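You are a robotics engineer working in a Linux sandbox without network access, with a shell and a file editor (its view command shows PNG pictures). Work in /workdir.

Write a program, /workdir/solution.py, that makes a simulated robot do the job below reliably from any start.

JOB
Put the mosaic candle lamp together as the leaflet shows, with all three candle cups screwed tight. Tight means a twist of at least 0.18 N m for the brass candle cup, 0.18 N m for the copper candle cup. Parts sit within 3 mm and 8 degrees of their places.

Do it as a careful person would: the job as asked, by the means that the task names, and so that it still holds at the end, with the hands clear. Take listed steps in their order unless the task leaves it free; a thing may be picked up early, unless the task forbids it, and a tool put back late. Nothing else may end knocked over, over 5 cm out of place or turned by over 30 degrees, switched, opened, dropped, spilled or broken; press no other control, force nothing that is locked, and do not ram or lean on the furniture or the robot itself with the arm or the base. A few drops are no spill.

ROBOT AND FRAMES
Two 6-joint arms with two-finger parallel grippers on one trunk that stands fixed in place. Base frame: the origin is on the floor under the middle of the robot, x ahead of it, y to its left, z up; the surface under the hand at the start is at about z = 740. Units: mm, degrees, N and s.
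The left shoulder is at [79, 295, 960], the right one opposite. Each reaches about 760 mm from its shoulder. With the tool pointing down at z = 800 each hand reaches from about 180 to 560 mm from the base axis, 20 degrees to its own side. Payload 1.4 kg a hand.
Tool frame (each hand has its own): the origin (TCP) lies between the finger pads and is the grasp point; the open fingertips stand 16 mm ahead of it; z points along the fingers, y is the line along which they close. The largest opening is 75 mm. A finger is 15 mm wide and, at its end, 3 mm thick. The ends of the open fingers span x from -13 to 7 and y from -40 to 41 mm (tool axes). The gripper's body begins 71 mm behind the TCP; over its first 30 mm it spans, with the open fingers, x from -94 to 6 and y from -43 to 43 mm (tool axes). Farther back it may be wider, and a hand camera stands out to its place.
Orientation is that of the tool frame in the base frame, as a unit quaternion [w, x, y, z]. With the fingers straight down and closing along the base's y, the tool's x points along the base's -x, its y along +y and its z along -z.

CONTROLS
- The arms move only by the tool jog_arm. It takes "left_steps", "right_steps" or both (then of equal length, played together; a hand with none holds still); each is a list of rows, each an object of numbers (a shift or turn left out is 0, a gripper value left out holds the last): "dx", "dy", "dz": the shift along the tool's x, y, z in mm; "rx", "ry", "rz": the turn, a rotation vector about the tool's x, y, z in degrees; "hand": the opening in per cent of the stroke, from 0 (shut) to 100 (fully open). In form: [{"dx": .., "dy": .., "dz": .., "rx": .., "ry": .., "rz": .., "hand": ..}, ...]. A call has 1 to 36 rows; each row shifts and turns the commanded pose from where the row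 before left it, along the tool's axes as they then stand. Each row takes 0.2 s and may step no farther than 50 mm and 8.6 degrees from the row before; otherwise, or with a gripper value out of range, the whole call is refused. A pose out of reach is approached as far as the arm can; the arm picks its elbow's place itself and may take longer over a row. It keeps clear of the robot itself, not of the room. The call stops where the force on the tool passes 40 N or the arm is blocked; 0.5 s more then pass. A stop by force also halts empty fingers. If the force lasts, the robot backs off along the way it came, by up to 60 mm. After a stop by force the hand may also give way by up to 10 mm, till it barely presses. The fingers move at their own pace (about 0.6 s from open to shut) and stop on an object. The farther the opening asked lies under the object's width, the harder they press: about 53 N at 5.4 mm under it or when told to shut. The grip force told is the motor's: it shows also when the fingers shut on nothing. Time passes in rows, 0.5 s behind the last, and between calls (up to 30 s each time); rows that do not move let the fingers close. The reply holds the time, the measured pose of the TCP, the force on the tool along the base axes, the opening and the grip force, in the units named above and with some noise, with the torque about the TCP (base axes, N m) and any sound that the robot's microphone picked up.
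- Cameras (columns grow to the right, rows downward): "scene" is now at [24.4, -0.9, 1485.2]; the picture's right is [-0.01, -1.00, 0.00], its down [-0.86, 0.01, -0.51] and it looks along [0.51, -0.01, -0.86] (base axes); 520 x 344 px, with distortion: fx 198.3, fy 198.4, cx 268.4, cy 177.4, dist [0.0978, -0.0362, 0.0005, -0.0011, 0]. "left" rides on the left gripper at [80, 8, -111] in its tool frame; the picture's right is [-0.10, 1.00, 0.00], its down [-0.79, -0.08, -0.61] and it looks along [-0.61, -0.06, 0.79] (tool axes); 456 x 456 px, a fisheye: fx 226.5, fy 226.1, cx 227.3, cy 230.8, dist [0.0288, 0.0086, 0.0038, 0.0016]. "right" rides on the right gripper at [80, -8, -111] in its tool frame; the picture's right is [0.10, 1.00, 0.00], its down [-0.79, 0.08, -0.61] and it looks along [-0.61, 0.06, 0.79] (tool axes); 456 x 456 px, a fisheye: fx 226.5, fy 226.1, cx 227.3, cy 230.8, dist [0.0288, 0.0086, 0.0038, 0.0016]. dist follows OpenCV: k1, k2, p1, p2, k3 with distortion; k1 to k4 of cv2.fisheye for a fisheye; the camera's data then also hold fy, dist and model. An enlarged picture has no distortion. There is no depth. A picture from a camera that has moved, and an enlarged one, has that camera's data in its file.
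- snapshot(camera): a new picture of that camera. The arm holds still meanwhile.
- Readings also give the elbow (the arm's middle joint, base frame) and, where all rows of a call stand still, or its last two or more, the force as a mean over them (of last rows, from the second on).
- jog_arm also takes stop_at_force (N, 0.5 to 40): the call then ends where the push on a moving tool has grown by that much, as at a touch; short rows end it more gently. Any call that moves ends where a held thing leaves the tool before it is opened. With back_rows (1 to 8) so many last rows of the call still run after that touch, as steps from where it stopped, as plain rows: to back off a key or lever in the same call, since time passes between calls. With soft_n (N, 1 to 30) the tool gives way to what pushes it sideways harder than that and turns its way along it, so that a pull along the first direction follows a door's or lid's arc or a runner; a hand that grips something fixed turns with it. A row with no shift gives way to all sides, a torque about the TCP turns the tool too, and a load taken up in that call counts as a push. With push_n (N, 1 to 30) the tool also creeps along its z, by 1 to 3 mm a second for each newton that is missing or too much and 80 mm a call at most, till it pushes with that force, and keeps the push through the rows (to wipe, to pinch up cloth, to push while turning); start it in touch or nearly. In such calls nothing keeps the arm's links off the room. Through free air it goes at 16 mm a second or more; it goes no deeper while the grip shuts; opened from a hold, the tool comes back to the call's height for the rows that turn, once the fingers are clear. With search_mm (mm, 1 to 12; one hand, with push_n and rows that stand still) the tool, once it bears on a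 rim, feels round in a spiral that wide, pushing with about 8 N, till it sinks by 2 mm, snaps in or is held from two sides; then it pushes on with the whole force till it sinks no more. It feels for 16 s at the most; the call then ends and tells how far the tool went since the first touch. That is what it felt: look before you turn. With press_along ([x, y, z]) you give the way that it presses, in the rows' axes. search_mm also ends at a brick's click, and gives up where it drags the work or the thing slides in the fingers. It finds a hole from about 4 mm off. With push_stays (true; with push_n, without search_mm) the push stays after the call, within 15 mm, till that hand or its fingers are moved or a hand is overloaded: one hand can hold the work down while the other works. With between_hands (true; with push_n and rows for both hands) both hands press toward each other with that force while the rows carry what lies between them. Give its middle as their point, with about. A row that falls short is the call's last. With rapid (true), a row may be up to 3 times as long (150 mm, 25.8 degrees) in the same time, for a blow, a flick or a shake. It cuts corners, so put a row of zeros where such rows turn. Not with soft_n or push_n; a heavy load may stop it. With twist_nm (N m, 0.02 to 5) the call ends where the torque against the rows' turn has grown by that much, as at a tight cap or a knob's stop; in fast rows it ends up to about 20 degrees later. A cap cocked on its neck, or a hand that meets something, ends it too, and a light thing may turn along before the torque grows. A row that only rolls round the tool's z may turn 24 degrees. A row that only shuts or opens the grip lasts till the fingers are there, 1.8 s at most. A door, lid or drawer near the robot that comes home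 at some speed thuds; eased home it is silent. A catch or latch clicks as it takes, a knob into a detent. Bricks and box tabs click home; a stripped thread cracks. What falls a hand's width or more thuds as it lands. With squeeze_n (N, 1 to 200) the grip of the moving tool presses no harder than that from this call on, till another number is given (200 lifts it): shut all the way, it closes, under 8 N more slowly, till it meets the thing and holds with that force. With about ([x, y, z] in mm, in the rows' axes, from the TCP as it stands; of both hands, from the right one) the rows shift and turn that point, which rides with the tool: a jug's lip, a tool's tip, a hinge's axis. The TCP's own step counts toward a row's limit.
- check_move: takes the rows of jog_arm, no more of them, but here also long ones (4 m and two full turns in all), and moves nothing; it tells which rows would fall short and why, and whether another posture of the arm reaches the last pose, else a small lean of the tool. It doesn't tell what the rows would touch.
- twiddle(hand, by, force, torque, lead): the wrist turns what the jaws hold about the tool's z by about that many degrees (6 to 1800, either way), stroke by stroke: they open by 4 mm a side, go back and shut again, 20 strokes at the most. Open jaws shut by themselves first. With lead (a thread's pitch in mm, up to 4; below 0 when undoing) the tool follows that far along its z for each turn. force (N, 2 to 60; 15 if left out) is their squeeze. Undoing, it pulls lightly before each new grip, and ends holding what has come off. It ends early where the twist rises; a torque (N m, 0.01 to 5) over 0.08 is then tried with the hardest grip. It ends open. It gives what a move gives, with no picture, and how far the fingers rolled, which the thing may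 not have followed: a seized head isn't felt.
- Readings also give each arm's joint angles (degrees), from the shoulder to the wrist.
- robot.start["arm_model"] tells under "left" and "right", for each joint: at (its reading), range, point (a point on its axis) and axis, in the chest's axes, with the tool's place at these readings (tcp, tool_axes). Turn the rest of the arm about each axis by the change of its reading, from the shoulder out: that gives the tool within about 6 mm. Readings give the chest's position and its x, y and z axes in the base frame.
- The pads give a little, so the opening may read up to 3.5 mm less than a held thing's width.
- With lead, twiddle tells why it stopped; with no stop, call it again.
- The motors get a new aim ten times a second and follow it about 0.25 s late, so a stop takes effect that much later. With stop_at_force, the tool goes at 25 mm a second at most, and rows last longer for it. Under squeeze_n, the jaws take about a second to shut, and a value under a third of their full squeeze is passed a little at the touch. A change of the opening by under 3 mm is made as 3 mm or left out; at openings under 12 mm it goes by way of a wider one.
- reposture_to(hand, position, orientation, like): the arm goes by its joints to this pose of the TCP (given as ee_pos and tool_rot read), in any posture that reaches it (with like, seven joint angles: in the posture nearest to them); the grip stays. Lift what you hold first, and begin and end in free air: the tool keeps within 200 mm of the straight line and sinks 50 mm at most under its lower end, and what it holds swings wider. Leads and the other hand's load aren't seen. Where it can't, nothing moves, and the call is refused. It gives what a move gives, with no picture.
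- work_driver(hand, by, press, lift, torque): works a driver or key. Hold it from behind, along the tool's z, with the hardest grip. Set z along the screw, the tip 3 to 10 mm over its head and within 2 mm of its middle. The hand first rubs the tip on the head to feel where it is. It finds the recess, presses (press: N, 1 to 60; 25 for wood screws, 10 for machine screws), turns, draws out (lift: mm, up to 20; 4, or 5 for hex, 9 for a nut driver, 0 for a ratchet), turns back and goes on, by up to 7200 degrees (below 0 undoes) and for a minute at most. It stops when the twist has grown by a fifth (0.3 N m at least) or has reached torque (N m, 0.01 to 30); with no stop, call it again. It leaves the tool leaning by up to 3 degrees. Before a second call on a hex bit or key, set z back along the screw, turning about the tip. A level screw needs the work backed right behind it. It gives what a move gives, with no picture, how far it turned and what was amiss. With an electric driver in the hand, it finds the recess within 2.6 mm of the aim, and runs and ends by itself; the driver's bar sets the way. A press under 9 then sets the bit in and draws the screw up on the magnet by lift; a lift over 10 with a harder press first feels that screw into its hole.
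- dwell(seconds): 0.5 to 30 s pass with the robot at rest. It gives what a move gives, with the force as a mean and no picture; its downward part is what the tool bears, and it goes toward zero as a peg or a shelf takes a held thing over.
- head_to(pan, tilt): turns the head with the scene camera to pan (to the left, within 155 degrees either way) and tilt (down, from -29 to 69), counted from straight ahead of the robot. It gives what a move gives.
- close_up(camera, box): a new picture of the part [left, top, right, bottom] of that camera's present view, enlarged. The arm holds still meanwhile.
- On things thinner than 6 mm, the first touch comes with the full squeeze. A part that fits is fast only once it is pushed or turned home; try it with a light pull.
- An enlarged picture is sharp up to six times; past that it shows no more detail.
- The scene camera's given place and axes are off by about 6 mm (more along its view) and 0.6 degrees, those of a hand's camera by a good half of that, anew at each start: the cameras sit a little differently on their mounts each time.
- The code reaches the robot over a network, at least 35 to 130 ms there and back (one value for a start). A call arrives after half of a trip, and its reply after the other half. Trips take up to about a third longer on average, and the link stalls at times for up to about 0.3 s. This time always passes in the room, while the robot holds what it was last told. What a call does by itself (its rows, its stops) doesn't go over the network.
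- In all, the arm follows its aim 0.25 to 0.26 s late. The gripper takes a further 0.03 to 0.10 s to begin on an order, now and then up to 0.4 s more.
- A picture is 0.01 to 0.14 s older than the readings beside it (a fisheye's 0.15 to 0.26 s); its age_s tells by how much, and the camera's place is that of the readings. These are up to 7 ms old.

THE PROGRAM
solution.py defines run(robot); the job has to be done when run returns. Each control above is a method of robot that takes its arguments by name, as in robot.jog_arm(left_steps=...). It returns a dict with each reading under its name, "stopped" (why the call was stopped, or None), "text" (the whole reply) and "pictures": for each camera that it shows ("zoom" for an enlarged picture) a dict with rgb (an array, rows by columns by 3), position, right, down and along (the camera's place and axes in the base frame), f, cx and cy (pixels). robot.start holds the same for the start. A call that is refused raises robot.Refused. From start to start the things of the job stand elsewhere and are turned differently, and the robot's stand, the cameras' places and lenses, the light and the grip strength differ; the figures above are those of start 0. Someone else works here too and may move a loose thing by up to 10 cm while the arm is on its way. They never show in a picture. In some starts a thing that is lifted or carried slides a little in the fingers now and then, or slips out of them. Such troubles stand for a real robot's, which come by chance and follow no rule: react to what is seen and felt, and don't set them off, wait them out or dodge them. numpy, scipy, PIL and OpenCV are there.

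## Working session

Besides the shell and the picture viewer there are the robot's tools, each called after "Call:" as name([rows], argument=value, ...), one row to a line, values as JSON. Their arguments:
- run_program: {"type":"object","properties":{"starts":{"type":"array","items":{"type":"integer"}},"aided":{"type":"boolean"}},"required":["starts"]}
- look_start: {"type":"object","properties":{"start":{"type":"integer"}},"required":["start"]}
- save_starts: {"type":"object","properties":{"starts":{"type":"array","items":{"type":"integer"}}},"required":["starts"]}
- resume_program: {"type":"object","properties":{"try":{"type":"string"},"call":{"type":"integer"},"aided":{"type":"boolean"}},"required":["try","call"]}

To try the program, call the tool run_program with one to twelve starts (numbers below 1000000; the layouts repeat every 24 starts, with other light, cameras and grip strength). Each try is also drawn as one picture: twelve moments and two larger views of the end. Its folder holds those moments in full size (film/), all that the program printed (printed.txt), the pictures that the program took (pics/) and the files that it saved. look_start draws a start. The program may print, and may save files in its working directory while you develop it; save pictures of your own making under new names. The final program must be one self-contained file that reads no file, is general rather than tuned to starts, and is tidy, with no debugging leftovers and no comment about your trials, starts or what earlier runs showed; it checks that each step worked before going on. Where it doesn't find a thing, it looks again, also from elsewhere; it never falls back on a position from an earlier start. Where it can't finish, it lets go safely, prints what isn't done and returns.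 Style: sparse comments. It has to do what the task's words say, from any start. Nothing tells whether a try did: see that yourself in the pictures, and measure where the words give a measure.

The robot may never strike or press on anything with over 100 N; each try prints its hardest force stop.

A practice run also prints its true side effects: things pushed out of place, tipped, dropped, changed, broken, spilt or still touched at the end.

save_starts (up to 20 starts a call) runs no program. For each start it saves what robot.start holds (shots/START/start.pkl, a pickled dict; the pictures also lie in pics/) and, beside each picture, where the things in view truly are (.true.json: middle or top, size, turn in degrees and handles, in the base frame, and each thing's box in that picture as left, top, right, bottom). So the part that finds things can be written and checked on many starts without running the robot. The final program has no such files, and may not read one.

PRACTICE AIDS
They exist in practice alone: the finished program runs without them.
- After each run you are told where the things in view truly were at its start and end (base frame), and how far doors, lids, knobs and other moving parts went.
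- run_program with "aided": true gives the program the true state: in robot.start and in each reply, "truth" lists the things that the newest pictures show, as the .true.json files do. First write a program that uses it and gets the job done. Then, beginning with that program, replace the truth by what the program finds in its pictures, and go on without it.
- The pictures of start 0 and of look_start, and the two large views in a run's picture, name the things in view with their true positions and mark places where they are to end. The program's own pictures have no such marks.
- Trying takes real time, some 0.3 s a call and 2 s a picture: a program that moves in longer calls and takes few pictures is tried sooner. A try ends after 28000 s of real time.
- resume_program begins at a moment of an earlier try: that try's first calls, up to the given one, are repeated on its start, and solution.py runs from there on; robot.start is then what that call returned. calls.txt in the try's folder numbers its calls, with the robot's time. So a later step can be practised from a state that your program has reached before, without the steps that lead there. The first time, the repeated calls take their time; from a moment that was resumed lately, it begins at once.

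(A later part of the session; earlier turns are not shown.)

Call:
run_program(starts=[1081,1082,1083,1091,1116,1117,1118,1120,1122,1123,1126,1127])

```text
start 1081: the program ran to its end; ended at 2075 s after 1438 calls; force stops 0; side effects: none; picture: runs/056_start1081/film.png
truly, at the start (base frame, mm): lamp foot middle [688.0, -194.0, 826.0], turned -141.0 degrees; brass bell middle [382.0, 365.0, 753.0], turned 95.0 degrees; painted ball middle [362.0, 16.0, 762.0], turned 30.0 degrees; arm bar middle [547.0, -4.0, 752.0], turned -161.0 degrees; brass column middle [503.0, -190.0, 762.0], turned 169.0 degrees; drip pan middle [571.0, 206.0, 746.0], turned -105.0 degrees; short candle middle [477.0, -248.0, 761.0], turned -159.0 degrees; blue mosaic shade middle [660.0, -363.0, 780.0], turned 51.0 degrees; drip pan middle [420.0, 148.0, 746.0], turned -40.0 degrees; short candle middle [656.0, 87.0, 761.0], turned -127.0 degrees; blue mosaic shade middle [333.0, -77.0, 780.0], turned -178.0 degrees; drip pan middle [536.0, 304.0, 746.0], turned 9.0 degrees; short candle middle [489.0, -509.0, 761.0], turned 160.0 degrees; red mosaic shade middle [549.0, -479.0, 780.0], turned -175.0 degrees; brass candle cup middle [531.0, -314.0, 754.0], turned 137.0 degrees; brass candle cup middle [489.0, -408.0, 754.0], turned 119.0 degrees
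truly, at the end (base frame, mm): lamp foot middle [279.0, -2.0, 826.0], turned -99.0 degrees; brass bell middle [280.0, -2.0, 785.0], turned 55.0 degrees; painted ball middle [279.0, -1.0, 820.0], turned 171.0 degrees; arm bar middle [279.0, -3.0, 854.0], turned -98.0 degrees; brass column middle [280.0, -2.0, 876.0], turned 47.0 degrees; drip pan middle [279.0, -2.0, 905.0], turned -110.0 degrees; short candle middle [280.0, -2.0, 940.0], turned 174.0 degrees; blue mosaic shade middle [267.0, -95.0, 898.0], turned 33.0 degrees; drip pan middle [266.0, -96.0, 860.0], turned -68.0 degrees; short candle middle [293.0, 91.0, 895.0], turned -113.0 degrees; blue mosaic shade middle [294.0, 92.0, 898.0], turned -128.0 degrees; drip pan middle [293.0, 91.0, 860.0], turned -39.0 degrees; short candle middle [266.0, -97.0, 895.0], turned -177.0 degrees; red mosaic shade middle [280.0, -1.0, 943.0], turned -139.0 degrees
Trying again: the brass cup has slipped.
The brass cup has fallen out of the hand.
The brass cup is tight at 0.50 N m.
The brass cup is tight at 0.39 N m.
The copper cup is tight at 0.43 N m.
The lamp is put together and its three cups are tight.

start 1082: the program ran to its end; ended at 2061 s after 1450 calls; force stops 0; side effects: none; picture: runs/056_start1082/film.png
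truly, at the start (base frame, mm): lamp foot middle [500.0, 30.0, 826.0], turned -90.0 degrees; brass bell middle [505.0, 331.0, 753.0], turned -79.0 degrees; painted ball middle [394.0, 214.0, 762.0], turned -8.0 degrees; arm bar middle [720.0, -1.0, 752.0], turned -165.0 degrees; brass column middle [709.0, 90.0, 762.0], turned -47.0 degrees; drip pan middle [555.0, 182.0, 746.0], turned 157.0 degrees; short candle middle [600.0, -310.0, 761.0], turned 74.0 degrees; blue mosaic shade middle [343.0, -157.0, 780.0], turned -125.0 degrees; drip pan middle [309.0, 12.0, 746.0], turned -165.0 degrees; short candle middle [475.0, -345.0, 761.0], turned -171.0 degrees; blue mosaic shade middle [540.0, -201.0, 780.0], turned 1.0 degrees; drip pan middle [453.0, 428.0, 746.0], turned 7.0 degrees; short candle middle [333.0, -57.0, 761.0], turned -169.0 degrees; red mosaic shade middle [614.0, -110.0, 780.0], turned 75.0 degrees; brass candle cup middle [382.0, -49.0, 754.0], turned 16.0 degrees; brass candle cup middle [735.0, -125.0, 754.0], turned 39.0 degrees
truly, at the end (base frame, mm): lamp foot middle [295.0, 49.0, 826.0], turned -104.0 degrees; brass bell middle [296.0, 49.0, 785.0], turned 80.0 degrees; painted ball middle [295.0, 49.0, 820.0], turned 165.0 degrees; arm bar middle [295.0, 49.0, 854.0], turned 77.0 degrees; brass column middle [295.0, 49.0, 876.0], turned -23.0 degrees; drip pan middle [274.0, -43.0, 860.0], turned 106.0 degrees; short candle middle [295.0, 49.0, 940.0], turned 163.0 degrees; blue mosaic shade middle [316.0, 141.0, 898.0], turned -88.0 degrees; drip pan middle [296.0, 49.0, 905.0], turned -73.0 degrees; short candle middle [274.0, -43.0, 895.0], turned -52.0 degrees; blue mosaic shade middle [274.0, -42.0, 898.0], turned 119.0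 degrees; drip pan middle [316.0, 142.0, 860.0], turned 143.0 degrees; short candle middle [316.0, 142.0, 895.0], turned -122.0 degrees; red mosaic shade middle [296.0, 50.0, 943.0], turned -96.0 degrees; brass candle cup middle [273.0, -43.0, 875.0], turned 114.0 degrees
The brass cup is tight at 0.45 N m.
Trying again: the brass cup has slipped.
The brass cup has fallen out of the hand.
The brass cup is tight at 0.45 N m.
The copper cup is tight at 0.50 N m.
Trying again: the red shade has slipped.
The red shade has fallen out of the hand.
The lamp is put together and its three cups are tight.

start 1083: the program ran to its end; ended at 1996 s after 1405 calls; force stops 0; side effects: none; picture: runs/056_start1083/film.png
truly, at the start (base frame, mm): lamp foot middle [365.0, 64.0, 826.0], turned -66.0 degrees; brass bell middle [394.0, -120.0, 753.0], turned 3.0 degrees; painted ball middle [577.0, 135.0, 762.0], turned -16.0 degrees; arm bar middle [420.0, 420.0, 752.0], turned 169.0 degrees; brass column middle [503.0, -72.0, 762.0], turned -124.0 degrees; drip pan middle [550.0, 303.0, 746.0], turned -149.0 degrees; short candle middle [649.0, -326.0, 761.0], turned -90.0 degrees; blue mosaic shade middle [686.0, -25.0, 780.0], turned 2.0 degrees; drip pan middle [447.0, 292.0, 746.0], turned 169.0 degrees; short candle middle [445.0, -370.0, 761.0], turned -3.0 degrees; blue mosaic shade middle [511.0, -233.0, 780.0], turned -2.0 degrees; drip pan middle [643.0, 308.0, 746.0], turned 176.0 degrees; short candle middle [495.0, 27.0, 761.0], turned -115.0 degrees; red mosaic shade middle [273.0, -326.0, 780.0], turned -57.0 degrees; brass candle cup middle [634.0, 45.0, 754.0], turned 88.0 degrees; brass candle cup middle [474.0, -143.0, 754.0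], turned -166.0 degrees
truly, at the end (base frame, mm): lamp foot middle [286.0, 4.0, 826.0], turned -94.0 degrees; brass bell middle [285.0, 5.0, 785.0], turned 17.0 degrees; painted ball middle [286.0, 4.0, 820.0], turned -51.0 degrees; arm bar middle [286.0, 4.0, 854.0], turned 86.0 degrees; brass column middle [286.0, 4.0, 876.0], turned -65.0 degrees; drip pan middle [286.0, 4.0, 905.0], turned 156.0 degrees; short candle middle [286.0, 4.0, 940.0], turned -16.0 degrees; blue mosaic shade middle [294.0, 98.0, 898.0], turned 77.0 degrees; drip pan middle [279.0, -90.0, 860.0], turned 148.0 degrees; short candle middle [280.0, -90.0, 895.0], turned 44.0 degrees; blue mosaic shade middle [280.0, -90.0, 898.0], turned 14.0 degrees; drip pan middle [293.0, 99.0, 860.0], turned 91.0 degrees; short candle middle [293.0, 99.0, 895.0], turned -80.0 degrees; red mosaic shade middle [287.0, 4.0, 943.0], turned -82.0 degrees; brass candle cup middle [293.0, 99.0, 875.0], turned 64.0 degrees; brass candle cup middle [279.0, -90.0, 875.0], turned 52.0 degrees
Trying again: the brass pan is not where it was.
Trying again: the brass pan has slipped.
The brass pan has fallen out of the hand.
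The brass cup is tight at 0.40 N m.
The brass cup is tight at 0.40 N m.
Trying again: the copper cup has slipped.
The copper cup has fallen out of the hand.
The copper cup is tight at 0.43 N m.
The lamp is put together and its three cups are tight.

start 1091: the program ran to its end; ended at 1916 s after 1335 calls; force stops 0; side effects: none; picture: runs/056_start1091/film.png
truly, at the start (base frame, mm): lamp foot middle [683.0, 82.0, 826.0], turned 162.0 degrees; brass bell middle [282.0, 163.0, 753.0], turned -60.0 degrees; painted ball middle [445.0, 365.0, 762.0], turned -90.0 degrees; arm bar middle [642.0, 320.0, 752.0], turned -98.0 degrees; brass column middle [367.0, 559.0, 762.0], turned -134.0 degrees; drip pan middle [535.0, 472.0, 746.0], turned -68.0 degrees; short candle middle [390.0, 220.0, 761.0], turned 17.0 degrees; blue mosaic shade middle [320.0, 28.0, 780.0], turned 93.0 degrees; drip pan middle [550.0, 365.0, 746.0], turned 35.0 degrees; short candle middle [570.0, -329.0, 761.0], turned -83.0 degrees; blue mosaic shade middle [431.0, 56.0, 780.0], turned 155.0 degrees; drip pan middle [478.0, 265.0, 746.0], turned 11.0 degrees; short candle middle [374.0, -208.0, 761.0], turned -105.0 degrees; red mosaic shade middle [599.0, -240.0, 780.0], turned -122.0 degrees; brass candle cup middle [508.0, -103.0, 754.0], turned 0.0 degrees; brass candle cup middle [508.0, -175.0, 754.0], turned -93.0 degrees
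truly, at the end (base frame, mm): lamp foot middle [292.0, 2.0, 826.0], turned 117.0 degrees; brass bell middle [292.0, 2.0, 785.0], turned 7.0 degrees; painted ball middle [291.0, 2.0, 820.0], turned 62.0 degrees; arm bar middle [292.0, 3.0, 854.0], turned -62.0 degrees; brass column middle [292.0, 3.0, 876.0], turned 128.0 degrees; drip pan middle [249.0, 87.0, 860.0], turned -90.0 degrees; short candle middle [248.0, 87.0, 895.0], turned -178.0 degrees; blue mosaic shade middle [249.0, 86.0, 898.0], turned 57.0 degrees; drip pan middle [293.0, 3.0, 905.0], turned 15.0 degrees; short candle middle [336.0, -82.0, 895.0], turned -45.0 degrees; blue mosaic shade middle [337.0, -83.0, 898.0], turned -67.0 degrees; drip pan middle [336.0, -82.0, 860.0], turned -66.0 degrees; short candle middle [292.0, 2.0, 940.0], turned -138.0 degrees; red mosaic shade middle [293.0, 4.0, 943.0], turned -75.0 degrees; brass candle cup middle [336.0, -82.0, 875.0], turned 164.0 degrees; copper candle cup middle [292.0, 2.0, 920.0], turned 179.0 degrees
Trying again: the brass column has slipped.
The brass column has fallen out of the hand.
The brass cup is tight at 0.39 N m.
The brass cup is tight at 0.41 N m.
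The copper cup is tight at 0.42 N m.
The lamp is put together and its three cups are tight.

start 1116: the program ran to its end; ended at 2028 s after 1437 calls; force stops 0; side effects: none; picture: runs/056_start1116/film.png
truly, at the start (base frame, mm): lamp foot middle [468.0, -16.0, 826.0], turned -172.0 degrees; brass bell middle [313.0, -78.0, 753.0], turned 78.0 degrees; painted ball middle [465.0, 241.0, 762.0], turned 11.0 degrees; arm bar middle [657.0, 146.0, 752.0], turned -93.0 degrees; brass column middle [604.0, 39.0, 762.0], turned 170.0 degrees; drip pan middle [478.0, 153.0, 746.0], turned 142.0 degrees; short candle middle [422.0, -235.0, 761.0], turned 27.0 degrees; blue mosaic shade middle [564.0, -469.0, 780.0], turned 95.0 degrees; drip pan middle [337.0, 185.0, 746.0], turned 119.0 degrees; short candle middle [627.0, -117.0, 761.0], turned 40.0 degrees; blue mosaic shade middle [718.0, -166.0, 780.0], turned 100.0 degrees; drip pan middle [440.0, 393.0, 746.0], turned -97.0 degrees; short candle middle [296.0, -231.0, 761.0], turned 1.0 degrees; red mosaic shade middle [713.0, -326.0, 780.0], turned 91.0 degrees; brass candle cup middle [570.0, -195.0, 754.0], turned 16.0 degrees; brass candle cup middle [488.0, -154.0, 754.0], turned 175.0 degrees
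truly, at the end (base frame, mm): lamp foot middle [288.0, -25.0, 826.0], turned -176.0 degrees; brass bell middle [289.0, -25.0, 785.0], turned 10.0 degrees; painted ball middle [288.0, -25.0, 820.0], turned -27.0 degrees; arm bar middle [288.0, -25.0, 854.0], turned -87.0 degrees; brass column middle [288.0, -25.0, 876.0], turned 60.0 degrees; drip pan middle [294.0, -120.0, 860.0], turned 67.0 degrees; short candle middle [293.0, -121.0, 895.0], turned -109.0 degrees; blue mosaic shade middle [295.0, -119.0, 898.0], turned 119.0 degrees; drip pan middle [288.0, -25.0, 905.0], turned 70.0 degrees; short candle middle [281.0, 69.0, 895.0], turned 91.0 degrees; blue mosaic shade middle [283.0, 70.0, 898.0], turned 110.0 degrees; drip pan middle [282.0, 69.0, 860.0], turned 33.0 degrees; short candle middle [288.0, -26.0, 940.0], turned 103.0 degrees; red mosaic shade middle [288.0, -25.0, 943.0], turned 153.0 degrees; brass candle cup middle [293.0, -120.0, 875.0], turned -170.0 degrees; brass candle cup middle [282.0, 70.0, 875.0], turned -91.0 degrees
The brass cup is tight at 0.43 N m.
Trying again: the brass cup has slipped.
The brass cup has fallen out of the hand.
The brass cup is tight at 0.42 N m.
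The copper cup is tight at 0.39 N m.
The lamp is put together and its three cups are tight.

start 1117: the program ran to its end; ended at 2268 s after 1538 calls; force stops 0; side effects: none; picture: runs/056_start1117/film.png
truly, at the start (base frame, mm): lamp foot middle [348.0, 58.0, 826.0], turned 21.0 degrees; brass bell middle [637.0, 71.0, 753.0], turned -96.0 degrees; painted ball middle [481.0, 258.0, 762.0], turned -154.0 degrees; arm bar middle [577.0, 235.0, 752.0], turned -91.0 degrees; brass column middle [382.0, 188.0, 762.0], turned 35.0 degrees; drip pan middle [558.0, 465.0, 746.0], turned -15.0 degrees; short candle middle [527.0, -183.0, 761.0], turned 17.0 degrees; blue mosaic shade middle [746.0, 110.0, 780.0], turned -9.0 degrees; drip pan middle [346.0, 336.0, 746.0], turned -77.0 degrees; short candle middle [562.0, -224.0, 761.0], turned 154.0 degrees; blue mosaic shade middle [626.0, -123.0, 780.0], turned 131.0 degrees; drip pan middle [550.0, -24.0, 746.0], turned -63.0 degrees; short candle middle [628.0, -2.0, 761.0], turned -47.0 degrees; red mosaic shade middle [392.0, -373.0, 780.0], turned -126.0 degrees; brass candle cup middle [514.0, -278.0, 754.0], turned -140.0 degrees; brass candle cup middle [289.0, -102.0, 754.0], turned -100.0 degrees
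truly, at the end (base frame, mm): lamp foot middle [272.0, 30.0, 826.0], turned -24.0 degrees; brass bell middle [272.0, 30.0, 785.0], turned 109.0 degrees; painted ball middle [272.0, 30.0, 820.0], turned 170.0 degrees; arm bar middle [272.0, 30.0, 854.0], turned 65.0 degrees; brass column middle [272.0, 30.0, 876.0], turned 27.0 degrees; drip pan middle [272.0, 30.0, 905.0], turned -141.0 degrees; short candle middle [272.0, 30.0, 940.0], turned 82.0 degrees; blue mosaic shade middle [313.0, 116.0, 898.0], turned -24.0 degrees; drip pan middle [313.0, 116.0, 860.0], turned -152.0 degrees; short candle middle [232.0, -55.0, 895.0], turned 160.0 degrees; blue mosaic shade middle [232.0, -54.0, 898.0], turned -174.0 degrees; drip pan middle [232.0, -55.0, 860.0], turned -66.0 degrees; short candle middle [313.0, 117.0, 895.0], turned 27.0 degrees; red mosaic shade middle [272.0, 31.0, 943.0], turned -129.0 degrees; brass candle cup middle [313.0, 116.0, 875.0], turned 9.0 degrees; copper candle cup middle [272.0, 30.0, 920.0], turned -52.0 degrees
Trying again: the left arm was stopped (stopped in row 12 (left hand): the held thing left the tool; the commanded pose is now the measured one).
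The brass pan has fallen out of the hand.
Trying again: the brass pan has slipped.
The brass pan has fallen out of the hand.
Trying again: the brass pan has slipped.
The brass pan has fallen out of the hand.
Trying again: the brass pan has slipped.
The brass pan has fallen out of the hand.
The brass cup is tight at 0.45 N m.
Trying again: the brass cup has slipped.
The brass cup has fallen out of the hand.
The brass cup is tight at 0.46 N m.
The copper cup is tight at 0.46 N m.
The lamp is put together and its three cups are tight.

start 1118: the program ran to its end; ended at 1856 s after 1292 calls; force stops 0; side effects: none; picture: runs/056_start1118/film.png
truly, at the start (base frame, mm): lamp foot middle [477.0, -85.0, 826.0], turned -77.0 degrees; brass bell middle [299.0, 82.0, 753.0], turned -116.0 degrees; painted ball middle [554.0, 325.0, 762.0], turned -111.0 degrees; arm bar middle [638.0, 89.0, 752.0], turned -102.0 degrees; brass column middle [445.0, 57.0, 762.0], turned -75.0 degrees; drip pan middle [423.0, 328.0, 746.0], turned -110.0 degrees; short candle middle [718.0, -263.0, 761.0], turned -104.0 degrees; blue mosaic shade middle [434.0, -474.0, 780.0], turned -16.0 degrees; drip pan middle [290.0, 217.0, 746.0], turned -100.0 degrees; short candle middle [413.0, -310.0, 761.0], turned -37.0 degrees; blue mosaic shade middle [641.0, -170.0, 780.0], turned -161.0 degrees; drip pan middle [504.0, 166.0, 746.0], turned 70.0 degrees; short candle middle [467.0, -199.0, 761.0], turned -55.0 degrees; red mosaic shade middle [648.0, -314.0, 780.0], turned -61.0 degrees; brass candle cup middle [534.0, 68.0, 754.0], turned 119.0 degrees; brass candle cup middle [344.0, -385.0, 754.0], turned 146.0 degrees
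truly, at the end (base frame, mm): lamp foot middle [271.0, -32.0, 826.0], turned -71.0 degrees; brass bell middle [271.0, -33.0, 785.0], turned -108.0 degrees; painted ball middle [271.0, -33.0, 820.0], turned 25.0 degrees; arm bar middle [272.0, -32.0, 854.0], turned -72.0 degrees; brass column middle [271.0, -32.0, 876.0], turned -82.0 degrees; drip pan middle [242.0, 59.0, 860.0], turned 167.0 degrees; short candle middle [271.0, -32.0, 940.0], turned -26.0 degrees; blue mosaic shade middle [303.0, -121.0, 898.0], turned 92.0 degrees; drip pan middle [271.0, -32.0, 905.0], turned 151.0 degrees; short candle middle [302.0, -122.0, 895.0], turned -60.0 degrees; blue mosaic shade middle [243.0, 60.0, 898.0], turned -58.0 degrees; drip pan middle [301.0, -122.0, 860.0], turned 77.0 degrees; short candle middle [242.0, 59.0, 895.0], turned -37.0 degrees; red mosaic shade middle [271.0, -32.0, 943.0], turned 61.0 degrees; brass candle cup middle [242.0, 58.0, 875.0], turned -137.0 degrees; copper candle cup middle [271.0, -32.0, 920.0], turned -160.0 degrees
Trying again: the brass cup has slipped.
The brass cup has fallen out of the hand.
The brass cup is tight at 0.41 N m.
The brass cup is tight at 0.46 N m.
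The copper cup is tight at 0.42 N m.
The lamp is put together and its three cups are tight.

start 1120: the program ran to its end; ended at 1796 s after 1297 calls; force stops 0; side effects: none; picture: runs/056_start1120/film.png
truly, at the start (base frame, mm): lamp foot middle [366.0, -59.0, 826.0], turned -74.0 degrees; brass bell middle [508.0, 230.0, 753.0], turned 59.0 degrees; painted ball middle [410.0, 190.0, 762.0], turned -134.0 degrees; arm bar middle [633.0, 307.0, 752.0], turned -98.0 degrees; brass column middle [615.0, 99.0, 762.0], turned 62.0 degrees; drip pan middle [388.0, 296.0, 746.0], turned -156.0 degrees; short candle middle [638.0, -132.0, 761.0], turned -172.0 degrees; blue mosaic shade middle [491.0, -444.0, 780.0], turned -112.0 degrees; drip pan middle [435.0, 103.0, 746.0], turned 170.0 degrees; short candle middle [472.0, -179.0, 761.0], turned 41.0 degrees; blue mosaic shade middle [667.0, -291.0, 780.0], turned -164.0 degrees; drip pan middle [531.0, 354.0, 746.0], turned -99.0 degrees; short candle middle [288.0, -207.0, 761.0], turned -8.0 degrees; red mosaic shade middle [439.0, -264.0, 780.0], turned 93.0 degrees; brass candle cup middle [724.0, -99.0, 754.0], turned 76.0 degrees; brass candle cup middle [556.0, -317.0, 754.0], turned 107.0 degrees
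truly, at the end (base frame, mm): lamp foot middle [283.0, 2.0, 826.0], turned -89.0 degrees; brass bell middle [283.0, 1.0, 785.0], turned 29.0 degrees; painted ball middle [283.0, 2.0, 820.0], turned 28.0 degrees; arm bar middle [284.0, 2.0, 854.0], turned -90.0 degrees; brass column middle [284.0, 2.0, 876.0], turned -8.0 degrees; drip pan middle [284.0, 2.0, 905.0], turned -125.0 degrees; short candle middle [283.0, 96.0, 895.0], turned -142.0 degrees; blue mosaic shade middle [284.0, -92.0, 898.0], turned -13.0 degrees; drip pan middle [284.0, -93.0, 860.0], turned 84.0 degrees; short candle middle [283.0, 2.0, 940.0], turned 72.0 degrees; blue mosaic shade middle [284.0, 98.0, 898.0], turned -84.0 degrees; drip pan middle [284.0, 96.0, 860.0], turned -149.0 degrees; short candle middle [283.0, -94.0, 895.0], turned 103.0 degrees; red mosaic shade middle [284.0, 3.0, 943.0], turned 85.0 degrees; brass candle cup middle [283.0, 97.0, 875.0], turned 29.0 degrees; brass candle cup middle [284.0, -93.0, 875.0], turned -55.0 degrees
Trying again: the brass cup lies otherwise than it seemed.
The brass cup is tight at 0.40 N m.
The brass cup is tight at 0.43 N m.
The copper cup is tight at 0.41 N m.
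The lamp is put together and its three cups are tight.

start 1122: the program ran to its end; ended at 1868 s after 1254 calls; force stops 0; side effects: none; picture: runs/056_start1122/film.png
truly, at the start (base frame, mm): lamp foot middle [382.0, -8.0, 826.0], turned -101.0 degrees; brass bell middle [529.0, -83.0, 753.0], turned -80.0 degrees; painted ball middle [405.0, 461.0, 762.0], turned -101.0 degrees; arm bar middle [542.0, 297.0, 752.0], turned -109.0 degrees; brass column middle [547.0, 55.0, 762.0], turned -174.0 degrees; drip pan middle [274.0, 342.0, 746.0], turned -91.0 degrees; short candle middle [416.0, 107.0, 761.0], turned -147.0 degrees; blue mosaic shade middle [616.0, -90.0, 780.0], turned -58.0 degrees; drip pan middle [326.0, 225.0, 746.0], turned 169.0 degrees; short candle middle [485.0, 130.0, 761.0], turned 17.0 degrees; blue mosaic shade middle [464.0, -419.0, 780.0], turned 26.0 degrees; drip pan middle [678.0, 100.0, 746.0], turned -174.0 degrees; short candle middle [518.0, -229.0, 761.0], turned -88.0 degrees; red mosaic shade middle [700.0, -194.0, 780.0], turned 55.0 degrees; brass candle cup middle [264.0, -279.0, 754.0], turned -136.0 degrees; brass candle cup middle [393.0, -193.0, 754.0], turned 135.0 degrees
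truly, at the end (base frame, mm): lamp foot middle [287.0, -4.0, 826.0], turned -89.0 degrees; brass bell middle [287.0, -4.0, 785.0], turned 102.0 degrees; painted ball middle [287.0, -4.0, 820.0], turned -164.0 degrees; arm bar middle [287.0, -4.0, 854.0], turned -89.0 degrees; brass column middle [287.0, -4.0, 876.0], turned 103.0 degrees; drip pan middle [286.0, 90.0, 860.0], turned 170.0 degrees; short candle middle [286.0, -4.0, 940.0], turned -134.0 degrees; blue mosaic shade middle [286.0, 92.0, 898.0], turned -26.0 degrees; drip pan middle [287.0, -4.0, 905.0], turned 170.0 degrees; short candle middle [285.0, 91.0, 895.0], turned -41.0 degrees; blue mosaic shade middle [289.0, -98.0, 898.0], turned 98.0 degrees; drip pan middle [289.0, -99.0, 860.0], turned -93.0 degrees; short candle middle [288.0, -99.0, 895.0], turned -66.0 degrees; red mosaic shade middle [289.0, -4.0, 943.0], turned 58.0 degrees; brass candle cup middle [289.0, -99.0, 875.0], turned 86.0 degrees; brass candle cup middle [285.0, 91.0, 875.0], turned -15.0 degrees
The brass cup is tight at 0.40 N m.
Trying again: the brass cup lies otherwise than it seemed.
The brass cup is tight at 0.42 N m.
The copper cup is tight at 0.47 N m.
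The lamp is put together and its three cups are tight.

start 1123: the program ran to its end; ended at 1626 s after 1118 calls; force stops 0; side effects: none; picture: runs/056_start1123/film.png
truly, at the start (base frame, mm): lamp foot middle [660.0, -174.0, 826.0], turned 3.0 degrees; brass bell middle [552.0, 353.0, 753.0], turned 41.0 degrees; painted ball middle [480.0, 219.0, 762.0], turned -69.0 degrees; arm bar middle [660.0, 199.0, 752.0], turned -84.0 degrees; brass column middle [402.0, 25.0, 762.0], turned 3.0 degrees; drip pan middle [440.0, 114.0, 746.0], turned 167.0 degrees; short candle middle [380.0, -48.0, 761.0], turned 65.0 degrees; blue mosaic shade middle [310.0, -19.0, 780.0], turned -165.0 degrees; drip pan middle [544.0, 15.0, 746.0], turned -108.0 degrees; short candle middle [423.0, -44.0, 761.0], turned -39.0 degrees; blue mosaic shade middle [520.0, -102.0, 780.0], turned -66.0 degrees; drip pan middle [392.0, 316.0, 746.0], turned 61.0 degrees; short candle middle [611.0, -323.0, 761.0], turned -93.0 degrees; red mosaic shade middle [445.0, -312.0, 780.0], turned -162.0 degrees; brass candle cup middle [405.0, -238.0, 754.0], turned 160.0 degrees; brass candle cup middle [539.0, -319.0, 754.0], turned -158.0 degrees
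truly, at the end (base frame, mm): lamp foot middle [331.0, -64.0, 826.0], turned 27.0 degrees; arm bar middle [332.0, -64.0, 854.0], turned 118.0 degrees; drip pan middle [332.0, -64.0, 905.0], turned 63.0 degrees; short candle middle [320.0, 400.0, 761.0], turned 145.0 degrees; blue mosaic shade middle [262.0, -456.0, 780.0], turned 55.0 degrees; drip pan middle [376.0, -147.0, 860.0], turned -112.0 degrees; short candle middle [341.0, -317.0, 761.0], turned -78.0 degrees; blue mosaic shade middle [381.0, -416.0, 780.0], turned -66.0 degrees; short candle middle [611.0, -323.0, 761.0], turned -93.0 degrees; red mosaic shade middle [445.0, -312.0, 780.0], turned -162.0 degrees; brass candle cup middle [376.0, -148.0, 875.0], turned 95.0 degrees; copper candle cup middle [261.0, -362.0, 757.0], turned 110.0 degrees
Trying again: the brass pan has slipped.
The brass pan has fallen out of the hand.
The brass cup is tight at 0.42 N m.
Trying again: the brass cup lies otherwise than it seemed.
The brass cup is tight at 0.41 N m.
Trying again: no free way for the left arm.
Trying again: no free way for the left arm.
Trying again: no free way for the left arm.
Trying again: no free way for the left arm.
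Trying again: no free way for the left arm.
Trying again: no free way for the left arm.
Trying again: no free way for the left arm.
Trying again: no free way for the left arm.
Trying again: no free way for the left arm.
Trying again: no free way for the left arm.
Trying again: no free way for the left arm.
Trying again: no free way for the left arm.
Trying again: no free way for the left arm.
Trying again: no free way for the left arm.
Trying again: no free way for the left arm.
Stopped: no free way for the left arm. Not done: copper cup, white candle, white candle, white candle, blue shade, blue shade, red shade

start 1126: the program ran to its end; ended at 1882 s after 1306 calls; force stops 0; side effects: none; picture: runs/056_start1126/film.png
truly, at the start (base frame, mm): lamp foot middle [332.0, 139.0, 826.0], turned -75.0 degrees; brass bell middle [363.0, -115.0, 753.0], turned 0.0 degrees; painted ball middle [438.0, 302.0, 762.0], turned -85.0 degrees; arm bar middle [655.0, 280.0, 752.0], turned -95.0 degrees; brass column middle [577.0, -20.0, 762.0], turned -100.0 degrees; drip pan middle [560.0, 259.0, 746.0], turned 93.0 degrees; short candle middle [506.0, -44.0, 761.0], turned -113.0 degrees; blue mosaic shade middle [479.0, -444.0, 780.0], turned -43.0 degrees; drip pan middle [320.0, 320.0, 746.0], turned 136.0 degrees; short candle middle [504.0, 42.0, 761.0], turned -47.0 degrees; blue mosaic shade middle [659.0, -188.0, 780.0], turned 28.0 degrees; drip pan middle [477.0, 414.0, 746.0], turned -131.0 degrees; short candle middle [365.0, -37.0, 761.0], turned -6.0 degrees; red mosaic shade middle [483.0, -304.0, 780.0], turned -27.0 degrees; brass candle cup middle [463.0, -217.0, 754.0], turned -96.0 degrees; brass candle cup middle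 [578.0, -224.0, 754.0], turned -145.0 degrees
truly, at the end (base frame, mm): lamp foot middle [270.0, 27.0, 826.0], turned -90.0 degrees; brass bell middle [270.0, 28.0, 785.0], turned 17.0 degrees; painted ball middle [270.0, 28.0, 820.0], turned 64.0 degrees; arm bar middle [271.0, 27.0, 854.0], turned -91.0 degrees; brass column middle [271.0, 27.0, 876.0], turned -42.0 degrees; drip pan middle [269.0, -68.0, 860.0], turned 23.0 degrees; short candle middle [269.0, -67.0, 895.0], turned -93.0 degrees; blue mosaic shade middle [269.0, -66.0, 898.0], turned 5.0 degrees; drip pan middle [270.0, 28.0, 905.0], turned 117.0 degrees; short candle middle [273.0, 121.0, 895.0], turned -57.0 degrees; blue mosaic shade middle [273.0, 123.0, 898.0], turned 43.0 degrees; drip pan middle [273.0, 122.0, 860.0], turned 1.0 degrees; short candle middle [270.0, 28.0, 940.0], turned 24.0 degrees; red mosaic shade middle [271.0, 29.0, 943.0], turned -57.0 degrees; brass candle cup middle [269.0, -68.0, 875.0], turned 146.0 degrees; copper candle cup middle [270.0, 27.0, 920.0], turned -84.0 degrees
Trying again: the brass cup lies otherwise than it seemed.
The brass cup is tight at 0.45 N m.
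The brass cup is tight at 0.39 N m.
The copper cup is tight at 0.40 N m.
The lamp is put together and its three cups are tight.

start 1127: the program ran to its end; ended at 577 s after 408 calls; force stops 0; side effects: none; picture: runs/056_start1127/film.png
truly, at the start (base frame, mm): lamp foot middle [487.0, -252.0, 826.0], turned -130.0 degrees; brass bell middle [278.0, -206.0, 753.0], turned -159.0 degrees; painted ball middle [384.0, -119.0, 762.0], turned 148.0 degrees; arm bar middle [677.0, 10.0, 752.0], turned -43.0 degrees; brass column middle [642.0, -333.0, 762.0], turned 131.0 degrees; drip pan middle [724.0, 81.0, 746.0], turned -77.0 degrees; short candle middle [436.0, -708.0, 761.0], turned 21.0 degrees; blue mosaic shade middle [498.0, -488.0, 780.0], turned -29.0 degrees; drip pan middle [603.0, -170.0, 746.0], turned -120.0 degrees; short candle middle [189.0, -209.0, 761.0], turned 93.0 degrees; blue mosaic shade middle [334.0, -533.0, 780.0], turned 77.0 degrees; drip pan middle [451.0, 36.0, 746.0], turned -13.0 degrees; short candle middle [354.0, -447.0, 761.0], turned -168.0 degrees; red mosaic shade middle [331.0, -374.0, 780.0], turned 76.0 degrees; brass candle cup middle [174.0, -469.0, 754.0], turned 147.0 degrees; brass candle cup middle [247.0, -287.0, 754.0], turned -88.0 degrees
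truly, at the end (base frame, mm): lamp foot middle [290.0, -30.0, 826.0], turned 173.0 degrees; brass bell middle [289.0, -30.0, 785.0], turned 180.0 degrees; painted ball middle [290.0, -30.0, 820.0], turned 131.0 degrees; arm bar middle [290.0, -30.0, 854.0], turned -96.0 degrees; brass column middle [290.0, -30.0, 876.0], turned -159.0 degrees; drip pan middle [724.0, 81.0, 746.0], turned -77.0 degrees; short candle middle [436.0, -708.0, 761.0], turned 21.0 degrees; blue mosaic shade middle [498.0, -488.0, 780.0], turned -29.0 degrees; drip pan middle [603.0, -170.0, 746.0], turned -120.0 degrees; short candle middle [189.0, -209.0, 761.0], turned 93.0 degrees; blue mosaic shade middle [334.0, -533.0, 780.0], turned 77.0 degrees; drip pan middle [451.0, 36.0, 746.0], turned -13.0 degrees; short candle middle [354.0, -447.0, 761.0], turned -168.0 degrees; red mosaic shade middle [331.0, -374.0, 780.0], turned 76.0 degrees; brass candle cup middle [174.0, -469.0, 754.0], turned 147.0 degrees; brass candle cup middle [247.0, -287.0, 754.0], turned -88.0 degrees
Trying again: something has been moved.
Trying again: something has been moved.
Trying again: no way to move the brass pan.
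Trying again: no way to move the brass pan.
Trying again: no way to move the brass pan.
Trying again: no way to move the brass pan.
Trying again: no way to move the brass pan.
Trying again: no way to move the brass pan.
Trying again: no way to move the brass pan.
Trying again: no way to move the brass pan.
Trying again: no way to move the brass pan.
Trying again: no way to move the brass pan.
Trying again: no way to move the brass pan.
Trying again: no way to move the brass pan.
Trying again: no way to move the brass pan.
Trying again: no way to move the brass pan.
Trying again: no way to move the brass pan.
Stopped: no way to move the brass pan. Not done: brass pan, brass pan, brass pan, brass cup, brass cup, copper cup, white candle, white candle, white candle, blue shade, blue shade, red shade
```

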